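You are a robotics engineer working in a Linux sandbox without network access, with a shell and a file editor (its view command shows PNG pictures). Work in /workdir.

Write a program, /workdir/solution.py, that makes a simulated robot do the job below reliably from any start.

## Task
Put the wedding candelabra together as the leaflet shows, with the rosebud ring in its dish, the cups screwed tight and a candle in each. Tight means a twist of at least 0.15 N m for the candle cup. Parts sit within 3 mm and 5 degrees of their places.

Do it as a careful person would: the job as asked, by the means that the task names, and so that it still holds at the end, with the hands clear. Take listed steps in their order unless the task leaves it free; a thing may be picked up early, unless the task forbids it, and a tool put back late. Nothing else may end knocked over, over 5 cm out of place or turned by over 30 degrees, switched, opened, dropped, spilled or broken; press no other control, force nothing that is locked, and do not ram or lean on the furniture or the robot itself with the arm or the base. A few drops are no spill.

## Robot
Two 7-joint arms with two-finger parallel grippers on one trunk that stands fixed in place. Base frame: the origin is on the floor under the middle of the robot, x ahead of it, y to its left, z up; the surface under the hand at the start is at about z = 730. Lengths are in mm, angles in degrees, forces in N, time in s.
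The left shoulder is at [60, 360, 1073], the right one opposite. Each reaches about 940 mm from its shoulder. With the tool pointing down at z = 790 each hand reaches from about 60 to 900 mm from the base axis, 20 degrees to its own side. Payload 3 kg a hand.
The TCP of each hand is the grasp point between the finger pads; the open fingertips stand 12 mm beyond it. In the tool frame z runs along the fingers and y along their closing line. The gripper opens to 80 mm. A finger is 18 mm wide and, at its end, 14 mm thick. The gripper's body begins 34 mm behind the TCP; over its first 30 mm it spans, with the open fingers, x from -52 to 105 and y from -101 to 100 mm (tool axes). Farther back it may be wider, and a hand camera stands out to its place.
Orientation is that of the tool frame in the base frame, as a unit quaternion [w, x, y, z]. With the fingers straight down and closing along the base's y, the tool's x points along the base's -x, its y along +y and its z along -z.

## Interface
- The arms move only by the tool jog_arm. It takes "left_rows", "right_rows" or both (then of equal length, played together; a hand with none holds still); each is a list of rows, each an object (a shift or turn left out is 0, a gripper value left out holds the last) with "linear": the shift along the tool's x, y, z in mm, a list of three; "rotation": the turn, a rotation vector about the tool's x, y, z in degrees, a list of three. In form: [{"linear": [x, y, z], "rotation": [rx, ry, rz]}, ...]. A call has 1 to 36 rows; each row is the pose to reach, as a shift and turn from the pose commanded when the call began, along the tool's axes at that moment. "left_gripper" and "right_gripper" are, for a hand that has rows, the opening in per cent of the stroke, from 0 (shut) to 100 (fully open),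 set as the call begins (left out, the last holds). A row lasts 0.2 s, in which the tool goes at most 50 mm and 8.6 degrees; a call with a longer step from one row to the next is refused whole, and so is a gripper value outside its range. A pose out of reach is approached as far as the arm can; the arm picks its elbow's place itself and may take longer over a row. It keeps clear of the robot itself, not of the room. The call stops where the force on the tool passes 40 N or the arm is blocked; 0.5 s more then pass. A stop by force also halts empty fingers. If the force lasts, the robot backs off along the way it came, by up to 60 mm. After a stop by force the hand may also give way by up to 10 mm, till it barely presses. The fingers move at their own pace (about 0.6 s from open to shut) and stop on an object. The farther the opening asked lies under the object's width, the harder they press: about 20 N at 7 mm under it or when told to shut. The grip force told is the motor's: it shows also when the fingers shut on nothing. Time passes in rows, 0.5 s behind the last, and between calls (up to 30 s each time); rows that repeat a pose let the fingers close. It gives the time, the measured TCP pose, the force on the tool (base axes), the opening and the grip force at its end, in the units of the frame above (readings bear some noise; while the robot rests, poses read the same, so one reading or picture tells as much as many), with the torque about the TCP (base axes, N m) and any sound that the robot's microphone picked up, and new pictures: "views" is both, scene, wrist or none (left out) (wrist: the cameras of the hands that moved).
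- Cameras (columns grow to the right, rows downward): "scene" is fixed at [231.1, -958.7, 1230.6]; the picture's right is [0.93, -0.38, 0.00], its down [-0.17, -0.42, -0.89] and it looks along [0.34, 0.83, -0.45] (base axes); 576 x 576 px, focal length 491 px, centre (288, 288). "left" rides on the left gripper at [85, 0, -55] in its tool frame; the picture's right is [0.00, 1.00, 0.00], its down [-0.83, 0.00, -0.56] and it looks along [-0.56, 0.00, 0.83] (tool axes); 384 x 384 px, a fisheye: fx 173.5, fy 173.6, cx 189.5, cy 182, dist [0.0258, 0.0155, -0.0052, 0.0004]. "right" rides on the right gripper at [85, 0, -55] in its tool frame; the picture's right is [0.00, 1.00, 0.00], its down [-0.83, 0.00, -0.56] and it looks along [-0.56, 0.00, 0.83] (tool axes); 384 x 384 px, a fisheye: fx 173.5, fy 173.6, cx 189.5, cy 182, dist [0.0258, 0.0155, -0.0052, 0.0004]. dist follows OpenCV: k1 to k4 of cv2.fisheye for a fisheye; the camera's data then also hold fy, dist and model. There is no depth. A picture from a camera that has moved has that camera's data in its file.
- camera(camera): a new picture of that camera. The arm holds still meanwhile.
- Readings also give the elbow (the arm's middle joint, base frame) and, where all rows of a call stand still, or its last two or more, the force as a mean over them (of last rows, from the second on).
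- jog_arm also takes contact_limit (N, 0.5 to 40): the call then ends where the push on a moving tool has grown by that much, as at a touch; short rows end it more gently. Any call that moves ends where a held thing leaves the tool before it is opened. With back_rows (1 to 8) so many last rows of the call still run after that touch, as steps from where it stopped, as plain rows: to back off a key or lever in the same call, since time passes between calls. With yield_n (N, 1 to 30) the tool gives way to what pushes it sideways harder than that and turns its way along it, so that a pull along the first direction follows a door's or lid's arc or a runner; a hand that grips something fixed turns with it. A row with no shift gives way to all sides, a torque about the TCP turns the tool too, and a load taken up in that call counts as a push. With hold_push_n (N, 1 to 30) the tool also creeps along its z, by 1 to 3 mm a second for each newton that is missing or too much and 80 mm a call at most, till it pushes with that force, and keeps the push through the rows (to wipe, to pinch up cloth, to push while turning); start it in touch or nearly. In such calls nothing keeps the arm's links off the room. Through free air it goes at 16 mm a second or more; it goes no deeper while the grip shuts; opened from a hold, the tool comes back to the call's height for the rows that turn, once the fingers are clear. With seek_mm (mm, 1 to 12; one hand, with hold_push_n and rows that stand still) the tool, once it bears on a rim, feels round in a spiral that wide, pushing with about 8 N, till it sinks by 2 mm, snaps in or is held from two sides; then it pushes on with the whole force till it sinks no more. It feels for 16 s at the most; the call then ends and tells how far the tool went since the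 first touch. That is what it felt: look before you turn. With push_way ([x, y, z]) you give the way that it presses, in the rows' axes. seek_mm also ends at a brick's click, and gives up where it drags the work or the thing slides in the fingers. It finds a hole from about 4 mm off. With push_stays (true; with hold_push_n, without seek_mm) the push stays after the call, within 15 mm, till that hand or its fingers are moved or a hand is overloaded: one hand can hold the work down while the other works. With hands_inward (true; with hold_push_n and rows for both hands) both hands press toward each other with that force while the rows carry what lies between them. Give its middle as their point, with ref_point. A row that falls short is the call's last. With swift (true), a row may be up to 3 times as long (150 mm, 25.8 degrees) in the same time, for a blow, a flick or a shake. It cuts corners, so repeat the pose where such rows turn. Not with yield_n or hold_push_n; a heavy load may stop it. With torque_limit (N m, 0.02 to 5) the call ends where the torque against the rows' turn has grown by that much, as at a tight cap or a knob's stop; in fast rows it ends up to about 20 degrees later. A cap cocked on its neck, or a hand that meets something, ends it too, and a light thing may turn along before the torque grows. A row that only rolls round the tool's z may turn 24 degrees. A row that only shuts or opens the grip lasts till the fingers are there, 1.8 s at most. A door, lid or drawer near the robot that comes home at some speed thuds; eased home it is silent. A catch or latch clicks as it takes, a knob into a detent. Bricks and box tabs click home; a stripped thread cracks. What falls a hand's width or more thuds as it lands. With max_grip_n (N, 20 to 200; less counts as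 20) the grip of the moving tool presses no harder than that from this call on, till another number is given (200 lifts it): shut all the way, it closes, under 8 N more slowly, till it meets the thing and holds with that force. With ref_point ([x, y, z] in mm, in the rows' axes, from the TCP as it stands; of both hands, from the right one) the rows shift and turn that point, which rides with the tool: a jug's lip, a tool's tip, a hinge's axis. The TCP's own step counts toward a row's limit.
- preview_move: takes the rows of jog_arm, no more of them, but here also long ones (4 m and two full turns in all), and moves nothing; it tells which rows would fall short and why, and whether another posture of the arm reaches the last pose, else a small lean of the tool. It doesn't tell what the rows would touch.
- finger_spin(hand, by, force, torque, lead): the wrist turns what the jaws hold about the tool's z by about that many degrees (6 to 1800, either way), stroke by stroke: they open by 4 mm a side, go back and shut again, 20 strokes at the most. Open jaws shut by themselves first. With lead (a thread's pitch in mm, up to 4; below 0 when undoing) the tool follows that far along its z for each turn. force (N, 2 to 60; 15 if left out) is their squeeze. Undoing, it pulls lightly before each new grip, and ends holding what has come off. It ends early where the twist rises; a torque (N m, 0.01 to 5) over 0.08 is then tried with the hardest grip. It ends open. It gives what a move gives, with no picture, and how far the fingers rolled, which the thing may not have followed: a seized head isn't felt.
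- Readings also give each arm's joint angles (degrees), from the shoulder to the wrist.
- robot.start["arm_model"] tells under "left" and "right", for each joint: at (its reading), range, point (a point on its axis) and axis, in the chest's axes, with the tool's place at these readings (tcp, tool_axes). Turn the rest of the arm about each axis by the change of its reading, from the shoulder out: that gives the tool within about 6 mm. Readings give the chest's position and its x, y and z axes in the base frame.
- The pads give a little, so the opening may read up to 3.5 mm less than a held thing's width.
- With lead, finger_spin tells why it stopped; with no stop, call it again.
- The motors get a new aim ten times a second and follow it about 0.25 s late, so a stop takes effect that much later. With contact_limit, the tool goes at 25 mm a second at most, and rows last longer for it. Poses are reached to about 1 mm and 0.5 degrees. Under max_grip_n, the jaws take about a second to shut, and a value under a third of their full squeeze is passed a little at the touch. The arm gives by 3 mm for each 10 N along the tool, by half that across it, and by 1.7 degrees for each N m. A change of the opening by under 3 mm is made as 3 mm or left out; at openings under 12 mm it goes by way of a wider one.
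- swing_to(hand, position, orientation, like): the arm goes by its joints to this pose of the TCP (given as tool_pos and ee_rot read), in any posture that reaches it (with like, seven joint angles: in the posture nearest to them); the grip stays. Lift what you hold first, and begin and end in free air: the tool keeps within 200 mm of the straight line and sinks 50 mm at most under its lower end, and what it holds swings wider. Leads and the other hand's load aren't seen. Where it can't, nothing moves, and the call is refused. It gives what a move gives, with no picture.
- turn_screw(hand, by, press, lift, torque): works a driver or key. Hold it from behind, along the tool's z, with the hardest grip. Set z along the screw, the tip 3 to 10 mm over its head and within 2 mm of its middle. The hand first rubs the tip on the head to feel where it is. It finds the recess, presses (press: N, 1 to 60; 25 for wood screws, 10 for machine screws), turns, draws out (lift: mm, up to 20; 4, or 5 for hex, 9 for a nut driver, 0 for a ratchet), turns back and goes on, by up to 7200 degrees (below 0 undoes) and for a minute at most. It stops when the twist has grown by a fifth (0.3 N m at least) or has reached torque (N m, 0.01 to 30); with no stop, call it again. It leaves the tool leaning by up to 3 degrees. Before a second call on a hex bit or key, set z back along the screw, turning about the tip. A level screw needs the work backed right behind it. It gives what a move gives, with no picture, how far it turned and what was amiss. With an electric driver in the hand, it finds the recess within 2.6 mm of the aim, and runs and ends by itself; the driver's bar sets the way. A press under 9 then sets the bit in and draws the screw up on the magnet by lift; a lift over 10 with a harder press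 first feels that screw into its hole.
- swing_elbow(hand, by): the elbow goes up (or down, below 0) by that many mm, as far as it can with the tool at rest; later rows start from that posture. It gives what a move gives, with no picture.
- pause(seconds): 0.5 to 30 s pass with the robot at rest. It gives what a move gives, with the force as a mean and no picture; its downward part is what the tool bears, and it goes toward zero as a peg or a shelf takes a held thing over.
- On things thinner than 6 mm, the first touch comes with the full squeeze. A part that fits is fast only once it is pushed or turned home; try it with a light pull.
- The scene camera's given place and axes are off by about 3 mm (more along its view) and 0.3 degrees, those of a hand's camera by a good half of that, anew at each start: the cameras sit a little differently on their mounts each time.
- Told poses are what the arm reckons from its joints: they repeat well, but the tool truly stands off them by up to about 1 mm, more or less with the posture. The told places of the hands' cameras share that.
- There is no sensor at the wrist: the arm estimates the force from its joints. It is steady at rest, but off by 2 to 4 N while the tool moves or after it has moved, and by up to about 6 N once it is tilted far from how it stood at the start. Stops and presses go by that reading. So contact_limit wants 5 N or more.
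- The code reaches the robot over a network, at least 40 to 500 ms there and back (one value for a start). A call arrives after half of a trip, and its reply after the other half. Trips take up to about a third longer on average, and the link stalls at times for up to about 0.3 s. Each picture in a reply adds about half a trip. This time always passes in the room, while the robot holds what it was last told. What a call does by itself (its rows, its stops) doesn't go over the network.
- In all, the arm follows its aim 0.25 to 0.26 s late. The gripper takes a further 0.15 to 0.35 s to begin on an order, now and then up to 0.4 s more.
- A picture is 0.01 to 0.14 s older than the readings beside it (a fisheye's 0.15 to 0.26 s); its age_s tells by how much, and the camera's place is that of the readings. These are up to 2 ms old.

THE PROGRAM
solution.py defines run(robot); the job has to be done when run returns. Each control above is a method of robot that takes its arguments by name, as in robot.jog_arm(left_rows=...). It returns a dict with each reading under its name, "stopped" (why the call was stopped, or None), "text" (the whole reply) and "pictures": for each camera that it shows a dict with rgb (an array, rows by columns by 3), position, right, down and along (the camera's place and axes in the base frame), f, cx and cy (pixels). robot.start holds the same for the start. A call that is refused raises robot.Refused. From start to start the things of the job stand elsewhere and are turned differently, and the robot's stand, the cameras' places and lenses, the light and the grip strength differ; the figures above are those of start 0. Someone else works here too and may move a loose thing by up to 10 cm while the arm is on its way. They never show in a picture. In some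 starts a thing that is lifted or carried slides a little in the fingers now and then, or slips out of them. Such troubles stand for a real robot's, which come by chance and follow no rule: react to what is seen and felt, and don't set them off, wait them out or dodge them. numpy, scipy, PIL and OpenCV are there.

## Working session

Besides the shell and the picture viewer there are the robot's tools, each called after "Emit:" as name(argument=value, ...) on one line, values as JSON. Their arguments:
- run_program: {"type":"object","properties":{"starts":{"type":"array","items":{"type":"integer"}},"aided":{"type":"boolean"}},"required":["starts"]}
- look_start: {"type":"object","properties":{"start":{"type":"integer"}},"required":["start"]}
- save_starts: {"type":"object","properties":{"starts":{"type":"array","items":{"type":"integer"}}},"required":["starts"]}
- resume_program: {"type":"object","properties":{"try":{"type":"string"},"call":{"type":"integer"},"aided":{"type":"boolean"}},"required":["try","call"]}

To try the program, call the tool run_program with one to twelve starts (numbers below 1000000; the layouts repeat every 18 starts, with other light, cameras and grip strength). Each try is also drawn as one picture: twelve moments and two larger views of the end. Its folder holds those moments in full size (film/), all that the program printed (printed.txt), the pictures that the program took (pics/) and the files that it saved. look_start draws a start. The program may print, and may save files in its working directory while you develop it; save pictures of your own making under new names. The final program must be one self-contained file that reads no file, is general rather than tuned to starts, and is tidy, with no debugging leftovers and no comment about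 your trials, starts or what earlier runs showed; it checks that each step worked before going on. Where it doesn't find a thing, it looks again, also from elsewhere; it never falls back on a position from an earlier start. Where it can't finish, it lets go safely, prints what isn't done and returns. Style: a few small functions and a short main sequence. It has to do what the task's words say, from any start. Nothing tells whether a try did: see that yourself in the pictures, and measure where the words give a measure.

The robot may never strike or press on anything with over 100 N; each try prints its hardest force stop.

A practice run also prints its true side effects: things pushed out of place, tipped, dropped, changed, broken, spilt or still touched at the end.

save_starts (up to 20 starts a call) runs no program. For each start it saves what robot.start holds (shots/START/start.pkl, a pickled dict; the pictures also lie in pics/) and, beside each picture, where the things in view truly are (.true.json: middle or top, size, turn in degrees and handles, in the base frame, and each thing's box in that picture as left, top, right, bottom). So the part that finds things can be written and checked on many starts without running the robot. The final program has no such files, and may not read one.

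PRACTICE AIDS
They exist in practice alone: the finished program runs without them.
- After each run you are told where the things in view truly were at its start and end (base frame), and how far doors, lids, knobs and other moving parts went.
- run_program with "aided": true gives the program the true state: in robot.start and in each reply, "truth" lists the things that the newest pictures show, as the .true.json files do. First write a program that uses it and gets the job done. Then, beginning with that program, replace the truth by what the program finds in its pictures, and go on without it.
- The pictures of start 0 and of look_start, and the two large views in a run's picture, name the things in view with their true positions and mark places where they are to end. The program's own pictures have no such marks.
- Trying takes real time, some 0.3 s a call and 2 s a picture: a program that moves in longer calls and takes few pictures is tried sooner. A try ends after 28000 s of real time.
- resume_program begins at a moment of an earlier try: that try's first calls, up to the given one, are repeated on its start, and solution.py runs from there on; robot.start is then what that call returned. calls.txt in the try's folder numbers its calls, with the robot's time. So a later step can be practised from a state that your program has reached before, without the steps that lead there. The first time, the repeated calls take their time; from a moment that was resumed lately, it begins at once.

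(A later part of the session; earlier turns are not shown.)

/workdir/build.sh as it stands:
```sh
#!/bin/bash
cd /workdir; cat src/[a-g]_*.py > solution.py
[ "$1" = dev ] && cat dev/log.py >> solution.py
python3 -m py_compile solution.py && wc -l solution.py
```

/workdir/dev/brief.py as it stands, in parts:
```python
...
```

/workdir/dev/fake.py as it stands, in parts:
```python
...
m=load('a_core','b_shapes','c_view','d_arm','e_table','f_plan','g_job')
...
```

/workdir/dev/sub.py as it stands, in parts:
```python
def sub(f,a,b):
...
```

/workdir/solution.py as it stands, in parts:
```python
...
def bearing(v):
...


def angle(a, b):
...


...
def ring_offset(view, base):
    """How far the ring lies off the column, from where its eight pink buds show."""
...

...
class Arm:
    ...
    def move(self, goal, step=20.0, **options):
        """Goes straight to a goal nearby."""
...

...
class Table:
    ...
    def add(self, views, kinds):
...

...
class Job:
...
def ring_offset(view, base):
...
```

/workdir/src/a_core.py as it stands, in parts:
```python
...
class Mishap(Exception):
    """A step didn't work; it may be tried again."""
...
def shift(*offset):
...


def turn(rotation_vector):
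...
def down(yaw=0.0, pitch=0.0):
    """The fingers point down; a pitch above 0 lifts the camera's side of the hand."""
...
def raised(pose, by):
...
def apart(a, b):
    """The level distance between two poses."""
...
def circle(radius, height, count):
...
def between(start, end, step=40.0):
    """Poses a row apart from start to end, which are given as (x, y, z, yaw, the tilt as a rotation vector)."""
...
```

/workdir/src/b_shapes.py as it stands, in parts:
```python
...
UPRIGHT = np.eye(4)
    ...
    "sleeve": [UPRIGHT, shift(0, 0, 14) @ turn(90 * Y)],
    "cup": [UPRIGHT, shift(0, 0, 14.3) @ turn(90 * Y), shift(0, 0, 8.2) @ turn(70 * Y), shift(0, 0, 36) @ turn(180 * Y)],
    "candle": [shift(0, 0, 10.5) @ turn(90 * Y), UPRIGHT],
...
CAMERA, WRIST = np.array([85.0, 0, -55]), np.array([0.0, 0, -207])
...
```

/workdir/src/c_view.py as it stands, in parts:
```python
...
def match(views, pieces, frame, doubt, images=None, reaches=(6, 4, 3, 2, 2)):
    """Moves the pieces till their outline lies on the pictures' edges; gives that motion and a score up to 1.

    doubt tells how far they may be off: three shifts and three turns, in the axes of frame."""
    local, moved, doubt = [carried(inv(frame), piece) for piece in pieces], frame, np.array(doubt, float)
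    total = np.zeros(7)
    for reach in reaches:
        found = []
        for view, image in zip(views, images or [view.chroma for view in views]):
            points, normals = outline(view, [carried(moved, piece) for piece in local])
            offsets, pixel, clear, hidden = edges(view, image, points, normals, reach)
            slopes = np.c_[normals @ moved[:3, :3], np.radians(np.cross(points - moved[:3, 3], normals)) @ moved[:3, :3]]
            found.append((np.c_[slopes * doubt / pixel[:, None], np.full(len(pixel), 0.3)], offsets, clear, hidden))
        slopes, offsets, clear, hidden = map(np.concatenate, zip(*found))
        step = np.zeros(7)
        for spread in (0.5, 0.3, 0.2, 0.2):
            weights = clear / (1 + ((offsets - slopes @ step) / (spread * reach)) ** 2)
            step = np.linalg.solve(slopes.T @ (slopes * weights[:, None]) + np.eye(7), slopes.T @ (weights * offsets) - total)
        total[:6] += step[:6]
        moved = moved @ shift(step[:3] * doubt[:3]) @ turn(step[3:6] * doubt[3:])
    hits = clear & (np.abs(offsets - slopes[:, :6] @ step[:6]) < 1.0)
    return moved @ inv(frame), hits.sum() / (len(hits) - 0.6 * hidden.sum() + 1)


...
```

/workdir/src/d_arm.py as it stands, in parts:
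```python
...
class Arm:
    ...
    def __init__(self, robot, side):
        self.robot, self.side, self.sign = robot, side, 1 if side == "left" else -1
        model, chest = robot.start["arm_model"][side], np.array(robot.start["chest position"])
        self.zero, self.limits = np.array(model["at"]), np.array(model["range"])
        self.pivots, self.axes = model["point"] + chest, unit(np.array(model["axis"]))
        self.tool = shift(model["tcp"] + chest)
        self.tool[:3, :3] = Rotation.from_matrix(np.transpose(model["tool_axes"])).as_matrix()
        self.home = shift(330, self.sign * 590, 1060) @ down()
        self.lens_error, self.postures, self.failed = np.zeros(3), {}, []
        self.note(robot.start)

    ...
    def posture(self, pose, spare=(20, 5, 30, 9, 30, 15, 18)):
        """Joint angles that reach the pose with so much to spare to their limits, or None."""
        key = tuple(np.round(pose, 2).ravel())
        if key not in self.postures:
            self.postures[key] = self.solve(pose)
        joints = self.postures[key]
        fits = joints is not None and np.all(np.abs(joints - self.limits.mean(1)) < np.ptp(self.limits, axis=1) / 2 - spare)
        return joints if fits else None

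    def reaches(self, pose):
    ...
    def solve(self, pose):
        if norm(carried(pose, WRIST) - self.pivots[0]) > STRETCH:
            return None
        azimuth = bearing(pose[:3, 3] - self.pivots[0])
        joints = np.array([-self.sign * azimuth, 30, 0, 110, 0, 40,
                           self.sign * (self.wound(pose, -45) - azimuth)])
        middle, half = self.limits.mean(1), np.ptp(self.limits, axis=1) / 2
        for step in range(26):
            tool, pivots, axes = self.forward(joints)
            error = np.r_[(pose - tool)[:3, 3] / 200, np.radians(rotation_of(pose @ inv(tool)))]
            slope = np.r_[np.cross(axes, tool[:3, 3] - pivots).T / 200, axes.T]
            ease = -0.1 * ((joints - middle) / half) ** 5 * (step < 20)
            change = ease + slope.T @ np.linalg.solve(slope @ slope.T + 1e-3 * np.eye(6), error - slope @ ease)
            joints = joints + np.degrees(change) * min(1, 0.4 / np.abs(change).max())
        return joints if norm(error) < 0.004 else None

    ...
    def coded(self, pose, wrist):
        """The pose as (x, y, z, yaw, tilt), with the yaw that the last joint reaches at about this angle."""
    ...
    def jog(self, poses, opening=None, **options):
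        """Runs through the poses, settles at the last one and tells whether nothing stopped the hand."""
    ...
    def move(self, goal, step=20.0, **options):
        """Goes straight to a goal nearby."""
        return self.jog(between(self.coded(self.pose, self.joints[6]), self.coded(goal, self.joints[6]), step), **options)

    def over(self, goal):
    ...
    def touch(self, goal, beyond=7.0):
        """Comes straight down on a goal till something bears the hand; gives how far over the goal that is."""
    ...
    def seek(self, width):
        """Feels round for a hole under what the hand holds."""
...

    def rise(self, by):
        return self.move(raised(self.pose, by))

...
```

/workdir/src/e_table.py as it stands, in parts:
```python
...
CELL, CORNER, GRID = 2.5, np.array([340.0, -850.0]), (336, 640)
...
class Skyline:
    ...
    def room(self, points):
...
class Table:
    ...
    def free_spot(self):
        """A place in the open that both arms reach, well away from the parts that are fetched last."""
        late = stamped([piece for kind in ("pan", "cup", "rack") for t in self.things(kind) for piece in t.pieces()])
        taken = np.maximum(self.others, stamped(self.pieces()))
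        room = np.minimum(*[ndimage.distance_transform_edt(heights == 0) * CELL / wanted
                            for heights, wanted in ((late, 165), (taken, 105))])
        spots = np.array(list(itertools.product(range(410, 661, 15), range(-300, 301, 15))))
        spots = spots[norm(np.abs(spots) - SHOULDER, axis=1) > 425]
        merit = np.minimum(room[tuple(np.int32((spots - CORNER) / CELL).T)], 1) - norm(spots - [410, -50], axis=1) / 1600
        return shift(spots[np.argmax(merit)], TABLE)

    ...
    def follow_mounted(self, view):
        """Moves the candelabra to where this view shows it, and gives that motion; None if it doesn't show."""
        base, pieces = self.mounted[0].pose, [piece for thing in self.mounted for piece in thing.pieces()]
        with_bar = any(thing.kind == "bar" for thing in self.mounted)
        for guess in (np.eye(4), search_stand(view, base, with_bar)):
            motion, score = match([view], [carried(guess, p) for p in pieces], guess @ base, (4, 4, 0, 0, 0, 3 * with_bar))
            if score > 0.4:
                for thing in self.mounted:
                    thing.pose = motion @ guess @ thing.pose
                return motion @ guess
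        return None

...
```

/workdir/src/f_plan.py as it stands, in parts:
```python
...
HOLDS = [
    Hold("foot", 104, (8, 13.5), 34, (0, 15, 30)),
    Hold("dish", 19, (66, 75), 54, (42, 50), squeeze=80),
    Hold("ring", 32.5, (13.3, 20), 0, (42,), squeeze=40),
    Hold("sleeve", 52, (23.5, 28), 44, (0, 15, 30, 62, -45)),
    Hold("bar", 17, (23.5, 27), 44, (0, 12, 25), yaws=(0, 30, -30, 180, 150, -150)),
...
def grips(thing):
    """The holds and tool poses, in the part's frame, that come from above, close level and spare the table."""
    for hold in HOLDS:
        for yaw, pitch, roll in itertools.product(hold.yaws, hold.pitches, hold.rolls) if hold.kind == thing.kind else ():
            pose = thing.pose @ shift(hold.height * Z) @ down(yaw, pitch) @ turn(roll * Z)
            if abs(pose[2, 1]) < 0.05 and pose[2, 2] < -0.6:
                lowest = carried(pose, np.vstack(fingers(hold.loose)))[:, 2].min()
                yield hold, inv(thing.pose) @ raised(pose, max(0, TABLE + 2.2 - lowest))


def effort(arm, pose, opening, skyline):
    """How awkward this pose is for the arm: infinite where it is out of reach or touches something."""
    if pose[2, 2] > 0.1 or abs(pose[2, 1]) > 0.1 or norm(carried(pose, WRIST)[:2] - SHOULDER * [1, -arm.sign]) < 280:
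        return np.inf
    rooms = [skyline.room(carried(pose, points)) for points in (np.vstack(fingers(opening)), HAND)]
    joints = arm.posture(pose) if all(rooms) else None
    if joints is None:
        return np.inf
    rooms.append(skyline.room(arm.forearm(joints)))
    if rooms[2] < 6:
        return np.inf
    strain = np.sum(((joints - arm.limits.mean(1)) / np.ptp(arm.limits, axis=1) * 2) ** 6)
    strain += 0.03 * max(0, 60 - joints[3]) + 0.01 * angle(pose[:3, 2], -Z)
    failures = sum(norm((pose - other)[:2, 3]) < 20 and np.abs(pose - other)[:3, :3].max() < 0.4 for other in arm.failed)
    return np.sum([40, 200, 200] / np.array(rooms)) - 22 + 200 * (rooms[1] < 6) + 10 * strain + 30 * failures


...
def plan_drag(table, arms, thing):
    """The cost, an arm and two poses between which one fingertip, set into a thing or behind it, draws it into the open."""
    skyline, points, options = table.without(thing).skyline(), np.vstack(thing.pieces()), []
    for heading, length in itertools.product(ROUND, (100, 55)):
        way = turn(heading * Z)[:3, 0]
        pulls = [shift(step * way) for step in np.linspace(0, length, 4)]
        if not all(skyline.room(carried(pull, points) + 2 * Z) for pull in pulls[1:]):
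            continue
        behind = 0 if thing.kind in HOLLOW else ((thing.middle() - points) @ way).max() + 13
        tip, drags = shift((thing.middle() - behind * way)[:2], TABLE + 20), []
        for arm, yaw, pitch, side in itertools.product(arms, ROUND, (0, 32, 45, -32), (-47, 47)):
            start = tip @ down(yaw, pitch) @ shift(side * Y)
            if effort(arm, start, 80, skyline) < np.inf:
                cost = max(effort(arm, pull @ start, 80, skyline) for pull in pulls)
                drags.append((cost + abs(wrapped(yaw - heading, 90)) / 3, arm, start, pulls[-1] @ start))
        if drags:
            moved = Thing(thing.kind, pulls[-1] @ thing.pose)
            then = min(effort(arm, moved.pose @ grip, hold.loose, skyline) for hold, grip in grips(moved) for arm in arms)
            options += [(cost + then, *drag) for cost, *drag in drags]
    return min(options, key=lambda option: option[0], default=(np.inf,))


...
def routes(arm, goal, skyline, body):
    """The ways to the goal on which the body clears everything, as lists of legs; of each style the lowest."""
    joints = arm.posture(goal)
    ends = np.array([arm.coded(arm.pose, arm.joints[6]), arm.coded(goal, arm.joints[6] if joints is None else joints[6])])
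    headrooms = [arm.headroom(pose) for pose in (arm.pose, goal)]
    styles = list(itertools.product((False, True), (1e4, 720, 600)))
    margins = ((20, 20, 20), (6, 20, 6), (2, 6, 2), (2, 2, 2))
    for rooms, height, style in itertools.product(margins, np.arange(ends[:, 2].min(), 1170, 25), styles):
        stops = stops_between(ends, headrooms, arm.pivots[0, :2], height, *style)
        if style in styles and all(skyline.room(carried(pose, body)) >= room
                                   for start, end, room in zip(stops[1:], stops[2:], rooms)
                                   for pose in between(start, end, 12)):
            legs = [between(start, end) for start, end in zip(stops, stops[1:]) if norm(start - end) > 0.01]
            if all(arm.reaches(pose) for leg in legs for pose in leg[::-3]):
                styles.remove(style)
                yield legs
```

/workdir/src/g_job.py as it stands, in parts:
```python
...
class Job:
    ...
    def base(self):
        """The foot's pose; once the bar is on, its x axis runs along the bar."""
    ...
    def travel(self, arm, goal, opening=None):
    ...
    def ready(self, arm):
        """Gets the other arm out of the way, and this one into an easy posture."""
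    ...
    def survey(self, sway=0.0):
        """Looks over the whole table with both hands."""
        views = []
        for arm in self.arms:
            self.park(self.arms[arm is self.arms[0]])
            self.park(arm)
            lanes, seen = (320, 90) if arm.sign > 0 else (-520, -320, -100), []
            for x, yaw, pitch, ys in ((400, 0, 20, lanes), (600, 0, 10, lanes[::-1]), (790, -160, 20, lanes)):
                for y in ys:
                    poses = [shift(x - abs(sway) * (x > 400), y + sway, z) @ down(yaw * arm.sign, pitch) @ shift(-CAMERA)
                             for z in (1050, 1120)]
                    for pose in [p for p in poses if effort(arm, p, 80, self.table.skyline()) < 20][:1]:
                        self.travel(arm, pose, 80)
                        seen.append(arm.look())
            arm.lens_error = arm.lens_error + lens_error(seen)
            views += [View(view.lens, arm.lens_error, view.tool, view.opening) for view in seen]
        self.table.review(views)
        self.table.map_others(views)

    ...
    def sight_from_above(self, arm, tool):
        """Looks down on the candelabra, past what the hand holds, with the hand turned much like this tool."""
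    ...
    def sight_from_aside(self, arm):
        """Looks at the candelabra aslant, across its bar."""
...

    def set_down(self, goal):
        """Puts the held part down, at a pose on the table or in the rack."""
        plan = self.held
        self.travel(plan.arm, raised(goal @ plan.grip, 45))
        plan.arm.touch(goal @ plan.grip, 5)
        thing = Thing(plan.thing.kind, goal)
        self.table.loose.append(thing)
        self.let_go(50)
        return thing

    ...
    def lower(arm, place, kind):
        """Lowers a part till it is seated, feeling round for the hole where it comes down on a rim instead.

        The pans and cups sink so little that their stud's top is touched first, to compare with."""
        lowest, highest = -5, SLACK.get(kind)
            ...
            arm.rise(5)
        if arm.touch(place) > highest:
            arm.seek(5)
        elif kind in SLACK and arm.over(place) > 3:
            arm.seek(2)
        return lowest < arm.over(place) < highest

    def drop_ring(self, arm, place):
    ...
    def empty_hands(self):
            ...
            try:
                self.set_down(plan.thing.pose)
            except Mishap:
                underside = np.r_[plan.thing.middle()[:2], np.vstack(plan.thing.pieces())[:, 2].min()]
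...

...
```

```bash
cd /workdir && cat dev/ring.py; python3 dev/ring.py runs/027_* runs/025_*; cat dev/drop.py; cat dev/allfake.sh; awk 'length>120 {print FILENAME": "FNR": "length}' src/*.py
```

```text
import sys; sys.path.insert(0,'/workdir/dev')
from runs import *
for d in sys.argv[1:]:
    L=log(d); out=[]
    for v in L['views']:
        if v['tag']=='sight_from_aside' and len(v['mounted'])>2:
            g=lambda n:[np.array(u['centre'][:2]) for u in tr(L,v) if u['name']==NAMES[n]]
            if g('ring') and g('foot'): out.append('%d,%d'%tuple(g('ring')[0]-g('foot')[0]))
    print(d[5:],' '.join(out))
027_start25 -2,0 -2,0 -2,0 -2,0 -1,-1 -1,-1 -1,-1 -1,-1 -1,-1 -1,-1 -1,-1 -1,-1 -1,-1 0,-1 0,-1 0,-1
027_start26 -1,2 -1,2 -1,2 0,2 0,2 0,2 0,2 0,2 0,2 0,1 1,2 1,2 1,2
027_start29 1,-1 1,-1 1,-1 1,-1 1,-1 1,-1 1,-1 1,-1 1,-1 1,-1 0,-1 0,-1 0,-1
027_start32 0,0 0,0 0,0 0,0 0,0 0,0 0,0 0,0 0,0 0,1 0,1 -1,1 -1,1 -1,1
027_start33 -1,0 -1,0 -1,0 -1,0 0,1 0,1 0,1 0,0 0,0 0,0 0,0 0,0 0,0 0,0
027_start34 1,1 1,1 1,1 0,0 0,0 0,0 0,0 0,0 0,0 -1,0 0,-1 -1,0 -1,0 -1,0 -1,0
027_start35 -1,0 -1,0 -1,0 0,-1 0,-1 0,-1 0,-1 -1,0 -1,-1 -2,0 -2,0 -2,0 -2,0
025_start18 0,-2 0,-2 -2,-1 -2,-1 -2,-1 -2,-1 -2,-1 -2,-1 -2,-1 -2,0 -1,0 -1,0 -1,0 -1,0
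025_start19 0,0 0,0 0,0 0,0 0,0 0,0 0,0 0,0 0,0 0,-1 -1,-1 0,0 0,0 0,0
025_start20 0,0 0,0 0,1 -1,0 -1,0 -1,0 -1,0 -1,0 -1,1 -1,0 -1,1 -1,1 -1,1
025_start23 0,1 0,1 0,1 -1,0 -1,0 -1,0 -1,0 -1,0 -1,0 -1,0 -1,1 -1,1 -1,1
025_start27 1,2 1,2 0,0 0,0 0,0 0,0 0,0 0,0 -1,1 -1,1 -2,1 -1,0 -1,0 -1,0
025_start28 2,0 2,0 -1,2 -1,2 -1,2 -1,1 -1,1 -1,1 -1,1 -1,1 0,1 -1,1 -1,1 -1,1 -1,1
025_start30 -1,-1 -1,-1 -1,-1 0,0 0,0 -1,0 -1,0 -1,0 -1,0 -1,0 0,1 -1,0 0,0 0,0 0,0
025_start31 0,0 0,0 0,0 -1,0 -1,0 -1,0 -1,0 -1,0 -1,-1 -1,0 -1,0 -1,0 -1,0

# ---------------- stress test: lets parts fall on the way
DROPS = {'dish': 1, 'ring': 1, 'sleeve': 1, 'bar': 1, 'pan': 2, 'cup': 1, 'candle': 2}
_seat = Job.seat
def seat(job, plan):
    k = plan.thing.kind
    if DROPS.get(k, 0) > 0:
        DROPS[k] -= 1
        arm = plan.arm; spot = job.table.free_spot()[:2, 3]
        goal = shift(spot - arm.pose[:2, 3], 40 + 30 * DROPS[k]) @ arm.pose
        job.travel(arm, goal)
        arm.jog([shift(8 * i, 5 * i, 0) @ arm.pose for i in range(1, 7)], plan.hold.loose)
        job.held = None; arm.rise(40)
        say('DROPPED', k, [(u['centre'], u['tilt']) for u in LOG['truth'] if u['name'] == NAMES[k]])
        raise Mishap('test drop ' + k)
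    return _seat(job, plan)
Job.seat = seat
cd /workdir; (python3 dev/fake.py 0 1 2 3 4 5 6 7 8 > tmp/f0.txt 2>&1 & python3 dev/fake.py 9 10 11 12 13 14 15 16 17 > tmp/f1.txt 2>&1; wait); cat tmp/f0.txt tmp/f1.txt | grep -v "^The cand" | tr '\n' ' ' | cut -c1-2500
src/b_shapes.py: 43: 121
src/c_view.py: 132: 121
src/c_view.py: 138: 126
src/d_arm.py: 52: 124
src/d_arm.py: 115: 122
src/e_table.py: 82: 121
src/e_table.py: 138: 123
src/f_plan.py: 47: 122
src/f_plan.py: 67: 121
src/f_plan.py: 124: 124
src/f_plan.py: 140: 122
src/f_plan.py: 159: 122
src/g_job.py: 53: 121
src/g_job.py: 275: 129
```

```bash
cd /workdir && cp -r src tmp/src_027 && PYTHONPATH=dev python3 - <<'E'
from sub import sub
sub('src/d_arm.py','''    def rise(self, by):''','''    def peck(self, goal, highest):
        """As long as the hand stays too high over a goal, lifts and tries beside it; dragged, a long part tilts."""
        for nudge in circle(2.5, 0, 6):
            if self.over(goal) > highest:
                self.rise(6)
                self.touch(shift(nudge) @ goal)

    def rise(self, by):''')
sub('src/g_job.py','''        if arm.touch(place) > highest:
            arm.seek(5)
''','''        arm.touch(place)
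        if kind == "candle":
            arm.peck(place, highest)
        if arm.over(place) > highest:
            arm.seek(5)
''')
sub('src/g_job.py','''    def set_down(self, goal):
        """Puts the held part down, at a pose on the table or in the rack."""
        plan = self.held
        self.travel(plan.arm, raised(goal @ plan.grip, 45))
        plan.arm.touch(goal @ plan.grip, 5)
''','''    def set_down(self, goal, slack=np.inf):
        """Puts the held part down, at a pose on the table or in the rack, unless it stays higher than slack."""
        plan = self.held
        self.travel(plan.arm, raised(goal @ plan.grip, 45))
        if plan.arm.touch(goal @ plan.grip, 5) > slack:
            raise Mishap(f"something is in the {plan.thing.kind}'s way")
''')
sub('src/g_job.py','self.set_down(plan.thing.pose)\n','self.set_down(plan.thing.pose, slack=15)\n')
# long lines
sub('src/b_shapes.py','''    "cup": [UPRIGHT, shift(0, 0, 14.3) @ turn(90 * Y), shift(0, 0, 8.2) @ turn(70 * Y), shift(0, 0, 36) @ turn(180 * Y)],''',
'''    "cup": [UPRIGHT] + [shift(0, 0, z) @ turn(tilt * Y) for z, tilt in ((14.3, 90), (8.2, 70), (36, 180))],''')
sub('src/c_view.py','''            slopes = np.c_[normals @ moved[:3, :3], np.radians(np.cross(points - moved[:3, 3], normals)) @ moved[:3, :3]]
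            found.append((np.c_[slopes * doubt / pixel[:, None], np.full(len(pixel), 0.3)], offsets, clear, hidden))
''','''            levers = np.radians(np.cross(points - moved[:3, 3], normals))
            slopes = np.c_[normals @ moved[:3, :3], levers @ moved[:3, :3]] * doubt / pixel[:, None]
            found.append((np.c_[slopes, np.full(len(pixel), 0.3)], offsets, clear, hidden))
''')
sub('src/c_view.py','''            step = np.linalg.solve(slopes.T @ (slopes * weights[:, None]) + np.eye(7), slopes.T @ (weights * offsets) - total)
''','''            weighted = slopes.T * weights
            step = np.linalg.solve(weighted @ slopes + np.eye(7), weighted @ offsets - total)
''')
sub('src/d_arm.py','''        self.zero, self.limits = np.array(model["at"]), np.array(model["range"])
''','''        self.zero, self.middle = np.array(model["at"]), np.mean(model["range"], axis=1)
        self.play = np.ptp(model["range"], axis=1) / 2
''')
sub('src/d_arm.py','''        fits = joints is not None and np.all(np.abs(joints - self.limits.mean(1)) < np.ptp(self.limits, axis=1) / 2 - spare)
        return joints if fits else None
''','''        return joints if joints is not None and np.all(np.abs(joints - self.middle) < self.play - spare) else None
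''')
sub('src/d_arm.py','''        middle, half = self.limits.mean(1), np.ptp(self.limits, axis=1) / 2
''','')
sub('src/d_arm.py','((joints - middle) / half)','((joints - self.middle) / self.play)')
sub('src/f_plan.py','''    strain = np.sum(((joints - arm.limits.mean(1)) / np.ptp(arm.limits, axis=1) * 2) ** 6)
''','''    strain = np.sum(((joints - arm.middle) / arm.play) ** 6)
''')
sub('src/d_arm.py','''        return self.jog(between(self.coded(self.pose, self.joints[6]), self.coded(goal, self.joints[6]), step), **options)
''','''        start, end = (self.coded(pose, self.joints[6]) for pose in (self.pose, goal))
        return self.jog(between(start, end, step), **options)
''')
sub('src/e_table.py','''        merit = np.minimum(room[tuple(np.int32((spots - CORNER) / CELL).T)], 1) - norm(spots - [410, -50], axis=1) / 1600
''','''        cells = tuple(np.int32((spots - CORNER) / CELL).T)
        merit = np.minimum(room[cells], 1) - norm(spots - [410, -50], axis=1) / 1600
''')
sub('src/e_table.py','''        with_bar = any(thing.kind == "bar" for thing in self.mounted)
''','''        with_bar = any(thing.kind == "bar" for thing in self.mounted)
        doubt = (4, 4, 0, 0, 0, 3 * with_bar)
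''')
sub('src/e_table.py','guess @ base, (4, 4, 0, 0, 0, 3 * with_bar))','guess @ base, doubt)')
sub('src/f_plan.py','''    for hold in HOLDS:
        for yaw, pitch, roll in itertools.product(hold.yaws, hold.pitches, hold.rolls) if hold.kind == thing.kind else ():
''','''    for hold in (hold for hold in HOLDS if hold.kind == thing.kind):
        for yaw, pitch, roll in itertools.product(hold.yaws, hold.pitches, hold.rolls):
''')
sub('src/f_plan.py','''    failures = sum(norm((pose - other)[:2, 3]) < 20 and np.abs(pose - other)[:3, :3].max() < 0.4 for other in arm.failed)
''','''    failures = sum(apart(pose, other) < 20 and np.abs(pose - other)[:3, :3].max() < 0.4 for other in arm.failed)
''')
sub('src/f_plan.py','''    """The cost, an arm and two poses between which one fingertip, set into a thing or behind it, draws it into the open."""''',
'''    """The cost, an arm and two poses between which a fingertip, set into a thing or behind it, draws it free."""''')
sub('src/f_plan.py','''            then = min(effort(arm, moved.pose @ grip, hold.loose, skyline) for hold, grip in grips(moved) for arm in arms)
''','''            then = min(effort(arm, moved.pose @ grip, hold.loose, skyline)
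                       for hold, grip in grips(moved) for arm in arms)
''')
sub('src/f_plan.py','''    joints = arm.posture(goal)
    ends = np.array([arm.coded(arm.pose, arm.joints[6]), arm.coded(goal, arm.joints[6] if joints is None else joints[6])])
''','''    joints = arm.joints if arm.posture(goal) is None else arm.posture(goal)
    ends = np.array([arm.coded(arm.pose, arm.joints[6]), arm.coded(goal, joints[6])])
''')
sub('src/g_job.py','''                    poses = [shift(x - abs(sway) * (x > 400), y + sway, z) @ down(yaw * arm.sign, pitch) @ shift(-CAMERA)
                             for z in (1050, 1120)]
''','''                    eyes = [shift(x - abs(sway) * (x > 400), y + sway, z) for z in (1050, 1120)]
                    poses = [eye @ down(yaw * arm.sign, pitch) @ shift(-CAMERA) for eye in eyes]
''')
E
sed -n '/def centre_ring/,/def feel_square/p' src/g_job.py; grep -n "limits" src/*.py dev/*.py | cut -c1-160; python3 -m pyflakes --version; cat dev/fake.py
```

```text
    def centre_ring(self):
        """Pushes the ring to the middle of its dish with the shut fingers, where it has come to lie off it."""
        arm, offset, deeper = max(self.arms, key=lambda each: apart(each.pose, each.home)), Z, 0
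        for pushes in range(7):
            before, offset = offset, ring_offset(self.sight_from_aside(arm), self.base)
            if norm(offset) < 1.15 + 0.15 * pushes:
                return
            deeper = min(deeper + 1, 3) if angle(offset, before) < 60 else 0
            skyline = self.table.skyline()
            sides = [shift(self.base[:3, 3]) @ turn((bearing(offset) + swerve) * Z) for swerve in (0, 25, -25)]
            arm, side = min(itertools.product(self.arms, sides), key=lambda option: angle(option[1][:3, 0], offset)
                            + effort(option[0], option[1] @ shift(59, 0, 63) @ down(), 0, skyline) + 20 * (option[0] is not arm))
            self.ready(arm)
            side = self.sight_from_above(arm, side @ down())[1] @ side
            self.travel(arm, side @ shift(59, 0, 100) @ down(), 0)
            for radius, height in ((59, 63), (54 - deeper, 63), (59, 66), (59, 100)):
                arm.move(side @ shift(radius, 0, height) @ down(), step=3, contact_limit=7)
        raise Mishap("the ring lies off the middle of its dish")

    def feel_square(self):
src/d_arm.py:48:        """Joint angles that reach the pose with so much to spare to their limits, or None."""
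"""dry run: perfect arm, synthetic vision skipped; catches python errors and route failures"""
import sys; sys.path.insert(0,'/workdir/dev')
from off import *
m=load('a_core','b_shapes','c_view','d_arm','e_table','f_plan','g_job')
out={**pickle.load(open('/workdir/tmp/d0.pkl','rb')),**pickle.load(open('/workdir/tmp/d1.pkl','rb'))}
class V:
    def __init__(s,*a): s.open=np.ones((4,4),bool); s.lens=s.tool=s.opening=None
    def cover(s,p): return s.open
    def past(s,t): return s
m.View=V; m.lens_error=lambda v:np.zeros(3); m.match=lambda *a,**k:(np.eye(4),1); m.Arm.look=lambda s:V(); m.Table.review=lambda *a:None; m.Table.shows=lambda *a:True; m.ring_offset=lambda *a:np.array([1.7*np.cos(N[0]),1.7*np.sin(N[0]),0]); m.search_stand=lambda *a:np.eye(4); m.Job.sight_slide=lambda *a:None
J=[]; N=[0]
def jog(s,poses,opening=None,**k):
    N[0]+=1; last=s.pose
    for p in poses:
        d=np.linalg.inv(last)@p; assert np.linalg.norm(d[:3,3])<50 and np.linalg.norm(m.rotation_of(d))<8.6,(d[:3,3],m.rotation_of(d)); last=p
        c=s.coded(p,s.joints[6]); s.joints=s.joints.copy(); s.joints[6]=s.sign*(c[3]-m.bearing(p[:3,3]-s.pivots[0]))
    s.pose=poses[-1]; q=s.posture(s.pose,(3,)*7); name=sys._getframe(2).f_code.co_name; s.stopped=None
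    if name=='touch' and 'contact_limit' in k:
        f=sys._getframe(2).f_locals; g=sys._getframe(3).f_locals; s.pose=m.raised(f['goal'],119-m.SEATS[g['kind']] if g.get('highest',1) is None else 0)
    if q is None: print('   unreachable',s.side,name,s.coded(s.pose,s.joints[6]))
    else:
        if abs(q[6]-s.joints[6])>150: print('   winding',name,q[6],s.joints[6])
        s.joints=q
    if opening is not None:
        s.width=opening; f=sys._getframe(2).f_locals
        if name=='take': s.width=np.mean(f['hold'].widths)
        if name=='feel_square' and opening==0: a=np.radians(m.bearing(s.pose[:3,1])-TH); s.width=9*(abs(np.cos(a))+abs(np.sin(a)))
    return True
m.Arm.jog=jog; m.Arm.can_follow=lambda *a:True; m.Arm.note0=m.Arm.note
m.Arm.note=lambda s,r: s.note0(r) if 'left_tool_pos' in r else (setattr(s,'stopped','twist'),r)[1]
m.Arm.swing=lambda s,g: setattr(s,'joints',s.posture(g))
oi=m.Mishap.__init__
def mi(e,*a):
    f=sys._getframe(1).f_locals
    if 'ends' in f: print(f['ends'],sys._getframe(3).f_code.co_name)
m.Mishap.__init__=mi
od=m.Job.drag
def drag(j,t,arm,a,b):
    print('   drag',t.kind); od(j,t,arm,a,b); j.table.loose.append(m.Thing(t.kind,m.shift(.9*(b-a)[:3,3])@t.pose))
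m.Job.drag=drag
for s in map(int,sys.argv[1:]):
    TH=s*37%90
    class R:
        start=pickle.load(open(f'/workdir/shots/{s}/start.pkl','rb'))
        finger_spin=lambda **k:{'fingers rolled':1000}
    def mo(t,v):
        if t.others.any(): return
        t.loose=[m.Thing(k,p) for k,p,sc,_ in out[s]]; t.others=np.load('/workdir/tmp/others%d.npy'%s)
    m.Table.map_others=mo; t0=time.time(); N[0]=0; print('layout',s); m.run(R); print('   calls',N[0],'%.0fs'%(time.time()-t0),flush=True)
python3.13: No module named pyflakes
```

```bash
cd /workdir && PYTHONPATH=dev python3 - <<'E'
import re
s=open('src/g_job.py').read()
a=s.index('    def centre_ring'); b=s.index('    def feel_square')
s=s[:a]+'''    def push_ring(self, nearby, offset, radius):
        """Pushes the ring against its offset, till the shut fingers are at this radius; gives the arm that did it."""
        skyline, options = self.table.skyline(), []
        for arm, swerve in itertools.product(self.arms, (0, 25, -25)):
            side = shift(self.base[:3, 3]) @ turn((bearing(offset) + swerve) * Z)
            cost = effort(arm, side @ shift(59, 0, 63) @ down(), 0, skyline) + abs(swerve) + 20 * (arm is not nearby)
            options.append((cost, arm, side))
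        _, arm, side = min(options, key=lambda option: option[0])
        self.ready(arm)
        side = self.sight_from_above(arm, side @ down())[1] @ side
        self.travel(arm, side @ shift(59, 0, 100) @ down(), 0)
        for out, up in ((59, 63), (radius, 63), (59, 66), (59, 100)):
            arm.move(side @ shift(out, 0, up) @ down(), step=3, contact_limit=7)
        return arm

    def centre_ring(self):
        """Brings the ring to the middle of its dish, pushing farther each time that it stays off on the same side."""
        arm, offset, deeper = max(self.arms, key=lambda each: apart(each.pose, each.home)), Z, 0
        for pushes in range(7):
            before, offset = offset, ring_offset(self.sight_from_aside(arm), self.base)
            if norm(offset) < 1.15 + 0.15 * pushes:
                return
            deeper = min(deeper + 1, 3) if angle(offset, before) < 60 else 0
            arm = self.push_ring(arm, offset, 54 - deeper)
        raise Mishap("the ring lies off the middle of its dish")

'''+s[b:]
open('src/g_job.py','w').write(s)
for f in 'bcdefg':
    import glob; p=glob.glob('src/%s_*.py'%f)[0]; t=open(p).read().lstrip('\n'); open(p,'w').write('\n\n'+t)
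E
./build.sh && awk 'length>120 {print FNR": "length}' solution.py; python3 - <<'E'
import ast,re,collections
s=open('/workdir/solution.py').read(); t=ast.parse(s)
defs=set()
for n in ast.walk(t):
    if isinstance(n,(ast.FunctionDef,ast.ClassDef)): defs.add(n.name)
    if isinstance(n,ast.Name) and isinstance(n.ctx,ast.Store): defs.add(n.id)
    if isinstance(n,ast.Attribute) and isinstance(n.ctx,ast.Store): defs.add(n.attr)
    if isinstance(n,ast.alias): defs.add(n.asname or n.name)
used={n.id for n in ast.walk(t) if isinstance(n,ast.Name) and isinstance(n.ctx,ast.Load)}|{n.attr for n in ast.walk(t) if isinstance(n,ast.Attribute) and isinstance(n.ctx,ast.Load)}
print('unused',defs-used)
for f in ast.walk(t):
    if isinstance(f,ast.FunctionDef):
        st={n.id for n in ast.walk(f) if isinstance(n,ast.Name) and isinstance(n.ctx,ast.Store)}|{a.arg for a in f.args.args}
        ld={n.id for n in ast.walk(f) if isinstance(n,ast.Name) and isinstance(n.ctx,ast.Load)}
        if st-ld-{'_','self'}: print(f.name,st-ld)
print(sorted(((f.end_lineno-f.lineno+1,f.name) for f in ast.walk(t) if isinstance(f,ast.FunctionDef)),reverse=True)[:8])
print([m.start() for m in re.finditer('\n\n\n\n',s)])
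E
sed -i 's/1\.7\*np/1.3*np/g' dev/fake.py; bash dev/allfake.sh
```

```text
1322 solution.py
unused {'__init__', '_'}
[(24, 'match'), (21, 'plan_drag'), (21, 'guesses'), (20, 'outline'), (19, 'feel_square'), (19, 'approach'), (18, 'survey'), (18, 'fetch')]
[6938, 29182]
layout 0    drag pan    calls 363 25s layout 1    calls 353 30s layout 2    calls 339 17s layout 3    calls 333 20s layout 4    unreachable left travel [524.44 353.17 944.   133.    -0.    -0.    -0.  ]    unreachable left travel [524.44 353.17 946.5  133.    -0.    -0.    -0.  ]    calls 345 19s layout 5    calls 344 26s layout 6    calls 337 23s layout 7    calls 346 28s layout 8    calls 357 29s layout 9    calls 367 37s layout 10    calls 345 20s layout 11    calls 336 15s layout 12    calls 336 21s layout 13    calls 331 16s layout 14    calls 339 21s layout 15    calls 349 19s layout 16    calls 345 14s layout 17    calls 356 15s 
```

```bash
cd /workdir && python3 - <<'E'
import glob
for p in sorted(glob.glob('src/[a-g]_*.py')):
    t=open(p).read().rstrip('\n')+'\n'; open(p,'w').write(t)
E
cat > dev/miss.py <<'E'

# ---------------- stress test: aims the candles off their cups
MISS = [(3.5, 0), (-2, 3), (9, 0), (0, 9), (0, -3.2)]
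_lower2 = Job.lower
def lower2(arm, place, kind):
    if kind == 'candle' and MISS:
        place = shift(*MISS.pop(0), 0) @ place
    return _lower2(arm, place, kind)
Job.lower = staticmethod(lower2)
_sd = Job.set_down
def sd(job, goal, slack=np.inf):
    return _sd(job, shift(5, 4, 0) @ goal if slack < 99 else goal, slack)
Job.set_down = sd
E
./build.sh dev && cat dev/miss.py >> solution.py
```

```text
1389 solution.py
```

Emit:
run_program(starts=[25,20], aided=true)

```text
start 25: the program ran to its end; ended at 1341 s after 668 calls; force stops 0; side effects: none; picture: runs/028_start25/film.png
truly, at the start (base frame, mm): candelabra foot middle [492.0, -20.0, 789.0], turned 169.0 degrees; flower dish middle [544.0, 290.0, 738.0], turned 45.0 degrees; rosebud ring middle [709.0, 237.0, 742.0], turned -141.0 degrees; column sleeve middle [691.0, 88.0, 757.0], turned 57.0 degrees; candelabra arm bar middle [577.0, -369.0, 745.0], turned -14.0 degrees; drip pan middle [691.0, -37.0, 736.0], turned -180.0 degrees; taper candle middle [768.0, -117.0, 793.0], turned -97.0 degrees; drip pan middle [405.0, -188.0, 736.0], turned 26.0 degrees; taper candle middle [760.0, -182.0, 793.0], turned -97.0 degrees; drip pan middle [545.0, -169.0, 736.0], turned -66.0 degrees; taper candle middle [753.0, -246.0, 793.0], turned -97.0 degrees; candle cup middle [746.0, -315.0, 744.0], turned -111.0 degrees; candle cup middle [571.0, -279.0, 744.0], turned -129.0 degrees; candle cup middle [661.0, -135.0, 744.0], turned 50.0 degrees; candle rack middle [760.0, -182.0, 747.0], turned -97.0 degrees; canopy pole middle [655.0, 440.0, 813.0], turned -90.0 degrees
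truly, at the end (base frame, mm): candelabra foot middle [455.0, 93.0, 789.0], turned 162.0 degrees; flower dish middle [456.0, 94.0, 770.0], turned 62.0 degrees; rosebud ring middle [456.0, 94.0, 777.0], turned -94.0 degrees; column sleeve middle [456.0, 93.0, 792.0], turned 22.0 degrees; candelabra arm bar middle [455.0, 93.0, 834.0], turned 164.0 degrees; drip pan middle [455.0, 93.0, 847.0], turned -130.0 degrees; taper candle middle [380.0, 115.0, 913.0], turned -46.0 degrees; drip pan middle [529.0, 72.0, 847.0], turned 95.0 degrees; taper candle middle [530.0, 72.0, 913.0], turned -46.0 degrees; drip pan middle [380.0, 115.0, 847.0], turned 25.0 degrees; taper candle middle [455.0, 93.0, 913.0], turned -76.0 degrees; candle cup middle [380.0, 115.0, 861.0], turned -110.0 degrees; candle cup middle [455.0, 93.0, 861.0], turned -91.0 degrees; candle cup middle [530.0, 72.0, 861.0], turned -80.0 degrees; tealight holder middle [420.0, -650.0, 741.0], turned -90.0 degrees; purple potted plant middle [560.0, 580.0, 766.0], turned -90.0 degrees
Setback: the candle didn't go onto its seat.
The candelabra is put together.

start 20: the program ran to its end; ended at 1514 s after 773 calls; force stops 0; side effects: none; picture: runs/028_start20/film.png
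truly, at the start (base frame, mm): candelabra foot middle [473.0, 75.0, 789.0], turned 180.0 degrees; flower dish middle [643.0, 143.0, 738.0], turned 71.0 degrees; rosebud ring middle [402.0, -60.0, 742.0], turned -166.0 degrees; column sleeve middle [758.0, -14.0, 757.0], turned -21.0 degrees; candelabra arm bar middle [535.0, -460.0, 745.0], turned 126.0 degrees; drip pan middle [561.0, -216.0, 736.0], turned -74.0 degrees; taper candle middle [693.0, -156.0, 793.0], turned -100.0 degrees; drip pan middle [695.0, -531.0, 736.0], turned -96.0 degrees; taper candle middle [682.0, -220.0, 793.0], turned -100.0 degrees; drip pan middle [837.0, -419.0, 736.0], turned 43.0 degrees; taper candle middle [671.0, -284.0, 793.0], turned -100.0 degrees; candle cup middle [610.0, -25.0, 744.0], turned 91.0 degrees; candle cup middle [467.0, -182.0, 744.0], turned -57.0 degrees; candle cup middle [671.0, -419.0, 744.0], turned -56.0 degrees; canopy pole middle [655.0, 290.0, 813.0], turned -90.0 degrees; candle rack middle [682.0, -220.0, 747.0], turned -100.0 degrees
truly, at the end (base frame, mm): candelabra foot middle [411.0, 89.0, 789.0], turned 178.0 degrees; flower dish middle [411.0, 89.0, 770.0], turned 147.0 degrees; rosebud ring middle [410.0, 90.0, 777.0], turned -111.0 degrees; column sleeve middle [411.0, 89.0, 792.0], turned 138.0 degrees; candelabra arm bar middle [411.0, 89.0, 834.0], turned -93.0 degrees; drip pan middle [407.0, 12.0, 847.0], turned -24.0 degrees; taper candle middle [415.0, 167.0, 913.0], turned -66.0 degrees; drip pan middle [411.0, 89.0, 847.0], turned -57.0 degrees; taper candle middle [411.0, 89.0, 913.0], turned -78.0 degrees; drip pan middle [415.0, 167.0, 847.0], turned -84.0 degrees; taper candle middle [407.0, 11.0, 913.0], turned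 -63.0 degrees; candle cup middle [415.0, 167.0, 861.0], turned 23.0 degrees; candle cup middle [411.0, 89.0, 861.0], turned -26.0 degrees; candle cup middle [407.0, 12.0, 861.0], turned -49.0 degrees; tealight holder middle [420.0, -800.0, 741.0], turned -90.0 degrees; cart chassis middle [615.0, 626.0, 777.0], turned -90.0 degrees
Setback: the right hand didn't get there: stopped in row 5 (right hand): the held thing left the tool; the commanded pose is now the measured one.
Setback: the right hand didn't get there: stopped in row 4 (right hand): the held thing left the tool; the commanded pose is now the measured one.
Setback: the pan didn't come up: stopped in row 6 (right hand): the held thing left the tool; the commanded pose is now the measured one.
The candelabra is put together.
```

```bash
cd /workdir && python3 dev/brief.py runs/028_*; sed -n '/TAKE candle/,$p' runs/028_start25/log.txt | grep -v "base \|seen" | cut -c1-130 | head -90
```

```text
028_start20 dish(-0.2) ring(0.6) <127 RING [0.  0.2] [0. 1.]> sleeve(51.3 SEEK 0.3) bar(17.7 SEEK 0.1) <219 MISHAP the right hand didn't get there: stoppe> pan(8.4 0.4) pan(6.0 5.8 SEEK -2.1) <346 MISHAP the right hand didn't get there: stoppe> <410 MISHAP the pan didn't come up: stopped in row > pan(5.3 -2.0) cup(3.4 1.0) cup(3.5 1.6) cup(2.0 -0.2) candle(0.3) candle(20.9 0.3) candle(25.4 25.4 25.2 25.4 25.3 25.3 25.3 SEEK 24. FAIL) candle(8.3 SEEK 3.8) END cpu 37
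028_start25 dish(0.4) ring(-0.6) <131 RING [0.5 0.2] [0. 0.]> sleeve(-0.1) bar(5.7 SEEK 0.4) pan(8.2 0.2) pan(6.3 -1.4) pan(6.4 -1.6) cup(3.0 0.8) cup(2.2 -0.1) cup(1.9 -0.5) candle(0.2) candle(21.0 20.9 21.1 21.1 21.0 21.1 -0.0) candle(21.4 21.4 21.6 21.4 21.3 21.6 21.4 SEEK 20. FAIL) candle(20.0 19.9 20.3 20.1 19.8 19.9 19.7 SEEK 18.6 FAIL) <620 MISHAP the candle didn't go onto its seat> <627 MISHAP something is in the candle's way> candle(0.4) END cpu 40
[464 993] TAKE candle right [ 752.2 -244.9  791.6] cost 0 pick [68.5 -0. ] place [457.3  89.9 945.   91.    0. ]
[476 1012]     jog_arm right ['contact_limit'] [752.6, -244.7, 825.4] F [-0.5, 1.8, -0.3] w 37.7 []
[478 1016]   took 19.4 [ 19.  40. -12.  90.  10.  52. -64.]
[489 1034]     jog_arm right ['contact_limit'] [457.3, 94.7, 953.5] F [-4.6, 0.9, 1.7] w 19.4 []
[490 1037]     jog_arm right ['contact_limit'] [457.1, 95.4, 945.3] F [-4.5, 1.1, 0.9] w 19.4 ['stopped in row 9 (right hand): the
[490 1037]   touch 0.2
[490 1037]   LOWERED candle True [-0.8  0.8  0.2]
[492 1040]   SEATED candle True
[497 1044] TAKE candle right [ 759.6 -180.3  791.6] cost 0 pick [68.5 -0. ] place [529.6  74.6 945.  119.1  -0. ]
[508 1058]     jog_arm right ['contact_limit'] [759.5, -180.6, 825.8] F [-2.2, 1.9, 1.2] w 38.4 []
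[510 1062]   took 19.4 [ 23.  44. -11.  83.  10.  54. -59.]
[521 1081]     jog_arm right ['contact_limit'] [527.3, 76.3, 966.5] F [0.3, 1.8, -0.5] w 19.4 ['stopped in row 17 (right hand): th
[521 1081]   touch 21.0
[524 1085]     jog_arm right ['contact_limit'] [529.5, 76.5, 966.4] F [-0.4, 1.3, -0.7] w 19.4 ['stopped in row 8 (right hand): th
[524 1085]   touch 20.9
[527 1090]     jog_arm right ['contact_limit'] [528.3, 78.3, 966.6] F [-1.4, 1.6, -1.1] w 19.4 ['stopped in row 8 (right hand): th
[527 1090]   touch 21.1
[530 1095]     jog_arm right ['contact_limit'] [525.7, 79.0, 966.6] F [-1.1, 0.9, -0.6] w 19.4 ['stopped in row 8 (right hand): th
[530 1095]   touch 21.1
[533 1099]     jog_arm right ['contact_limit'] [524.6, 75.7, 966.5] F [-0.4, 2.0, 0.3] w 19.4 ['stopped in row 8 (right hand): the
[533 1099]   touch 21.0
[536 1104]     jog_arm right ['contact_limit'] [525.9, 74.5, 966.6] F [0.2, 0.4, -0.5] w 19.4 ['stopped in row 8 (right hand): the
[536 1104]   touch 21.1
[539 1111]     jog_arm right ['contact_limit'] [528.8, 73.5, 945.5] F [-0.7, -0.3, 0.8] w 19.4 ['stopped in row 20 (right hand): t
[539 1111]   touch -0.0
[539 1111]   LOWERED candle True [ 1.9 -2.7 -0. ]
[541 1114]   SEATED candle True
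[545 1117] TAKE candle right [ 767.1 -115.7  791.6] cost 6 pick [158.5  30. ] place [377.8 116.8 945.  104.4  30. ]
[554 1128]     jog_arm right ['contact_limit'] [765.8, -116.4, 825.6] F [-0.8, 0.9, -0.7] w 38.4 []
[556 1132]   took 19.4 [  28.   40.   -8.   95.  -35.   26. -108.]
[569 1153]     jog_arm right ['contact_limit'] [388.7, 116.1, 966.3] F [0.0, 0.7, -0.5] w 19.4 ['stopped in row 17 (right hand): t
[569 1153]   touch 21.4
[572 1158]     jog_arm right ['contact_limit'] [391.4, 115.9, 966.3] F [0.6, 0.2, -0.6] w 19.4 ['stopped in row 7 (right hand): th
[572 1158]   touch 21.4
[575 1162]     jog_arm right ['contact_limit'] [389.6, 118.0, 966.5] F [-1.0, 0.2, -0.9] w 19.4 ['stopped in row 8 (right hand): t
[575 1162]   touch 21.6
[578 1167]     jog_arm right ['contact_limit'] [387.2, 118.3, 966.3] F [-2.3, 1.1, 1.5] w 19.4 ['stopped in row 6 (right hand): th
[578 1167]   touch 21.4
[581 1171]     jog_arm right ['contact_limit'] [386.6, 116.3, 966.2] F [-1.3, 0.5, 0.6] w 19.4 ['stopped in row 7 (right hand): th
[581 1171]   touch 21.3
[584 1175]     jog_arm right ['contact_limit'] [387.4, 112.9, 966.5] F [-1.0, 0.5, 0.2] w 19.4 ['stopped in row 6 (right hand): th
[584 1175]   touch 21.6
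[587 1180]     jog_arm right ['contact_limit'] [389.7, 114.3, 966.3] F [-2.4, 0.1, 0.6] w 19.4 ['stopped in row 8 (right hand): th
[587 1180]   touch 21.4
[588 1197]     jog_arm right ['seek_mm'] [393.9, 109.7, 964.9] F [2.1, 2.6, 6.9] w 19.4 ['the right tool went since the first touc
[588 1197]   LOWERED candle False [ 5.3 -5.9 20. ]
[589 1199]   SEATED candle False
[600 1213]     jog_arm right ['contact_limit'] [380.5, 125.1, 964.9] F [-0.7, 1.4, -0.4] w 19.4 ['stopped in row 18 (right hand): 
[600 1213]   touch 20.0
[603 1218]     jog_arm right ['contact_limit'] [381.5, 125.1, 964.8] F [-0.2, 1.3, 0.3] w 19.4 ['stopped in row 8 (right hand): th
[603 1218]   touch 19.9
[606 1222]     jog_arm right ['contact_limit'] [381.8, 127.3, 965.2] F [-1.6, 1.0, 0.2] w 19.4 ['stopped in row 7 (right hand): th
[606 1222]   touch 20.3
[609 1227]     jog_arm right ['contact_limit'] [378.3, 127.3, 965.0] F [-1.8, 1.0, 0.2] w 19.4 ['stopped in row 8 (right hand): th
[609 1227]   touch 20.1
[612 1231]     jog_arm right ['contact_limit'] [377.7, 124.5, 964.7] F [-1.8, 0.7, 0.9] w 19.4 ['stopped in row 7 (right hand): th
[612 1231]   touch 19.8
[615 1236]     jog_arm right ['contact_limit'] [378.6, 123.3, 964.8] F [-0.1, 0.0, 0.4] w 19.4 ['stopped in row 8 (right hand): th
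[615 1236]   touch 19.9
[618 1240]     jog_arm right ['contact_limit'] [381.0, 122.3, 964.6] F [-1.6, -0.6, 0.5] w 19.4 ['stopped in row 6 (right hand): t
[618 1240]   touch 19.7
[619 1257]     jog_arm right ['seek_mm'] [386.2, 119.7, 963.5] F [-0.8, 2.9, 5.8] w 19.4 ['the right tool went since the first tou
[619 1257]   LOWERED candle False [ 6.4 -4.9 18.6]
[620 1258]   SEATED candle False
[620 1258] MISHAP the candle didn't go onto its seat
[627 1273]     jog_arm right ['contact_limit'] [771.5, -112.3, 848.6] F [-0.7, 0.4, 1.2] w 19.4 ['stopped in row 20 (right hand): 
[627 1273]   touch 22.9
[627 1273] MISHAP something is in the candle's way
[633 1285]     jog_arm right ['contact_limit'] [409.6, -90.3, 830.0] F [-0.4, 1.2, 0.3] w 19.4 []
[634 1288]     jog_arm right ['contact_limit'] [409.8, -89.8, 814.7] F [-1.3, 2.1, 0.6] w 19.4 ['stopped in row 12 (right hand): t
[634 1288]   touch -2.2
[636 1292] TAKE candle right [410. -90. 783.] cost 1 pick [68.5 -0. ] place [379.8 115.5 945.  119.1  -0. ]
[646 1305]     jog_arm right ['contact_limit'] [408.5, -85.0, 817.4] F [-1.1, 1.3, -0.4] w 38.4 []
[648 1309]   took 19.4 [ 38.   4.   0. 148.   0.  28. -30.]
[659 1327]     jog_arm right ['contact_limit'] [378.7, 114.7, 954.4] F [-1.3, 2.2, -1.0] w 19.4 []
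[660 1330]     jog_arm right ['contact_limit'] [378.6, 114.3, 945.5] F [1.1, 2.6, 0.7] w 19.4 ['stopped in row 9 (right hand): the
[660 1330]   touch 0.4
[660 1330]   LOWERED candle True [0.2 0.2 0.4]
[662 1333]   SEATED candle True
[668 1341] END cpu 40
```

```bash
cd /workdir && ./build.sh && grep -n "truth\|open(\|pickle\|development\|stress" solution.py; md5sum solution.py
```

```text
1320 solution.py
a9d520a9a5a07f7d7c093a0a1b0df96e  solution.py
```

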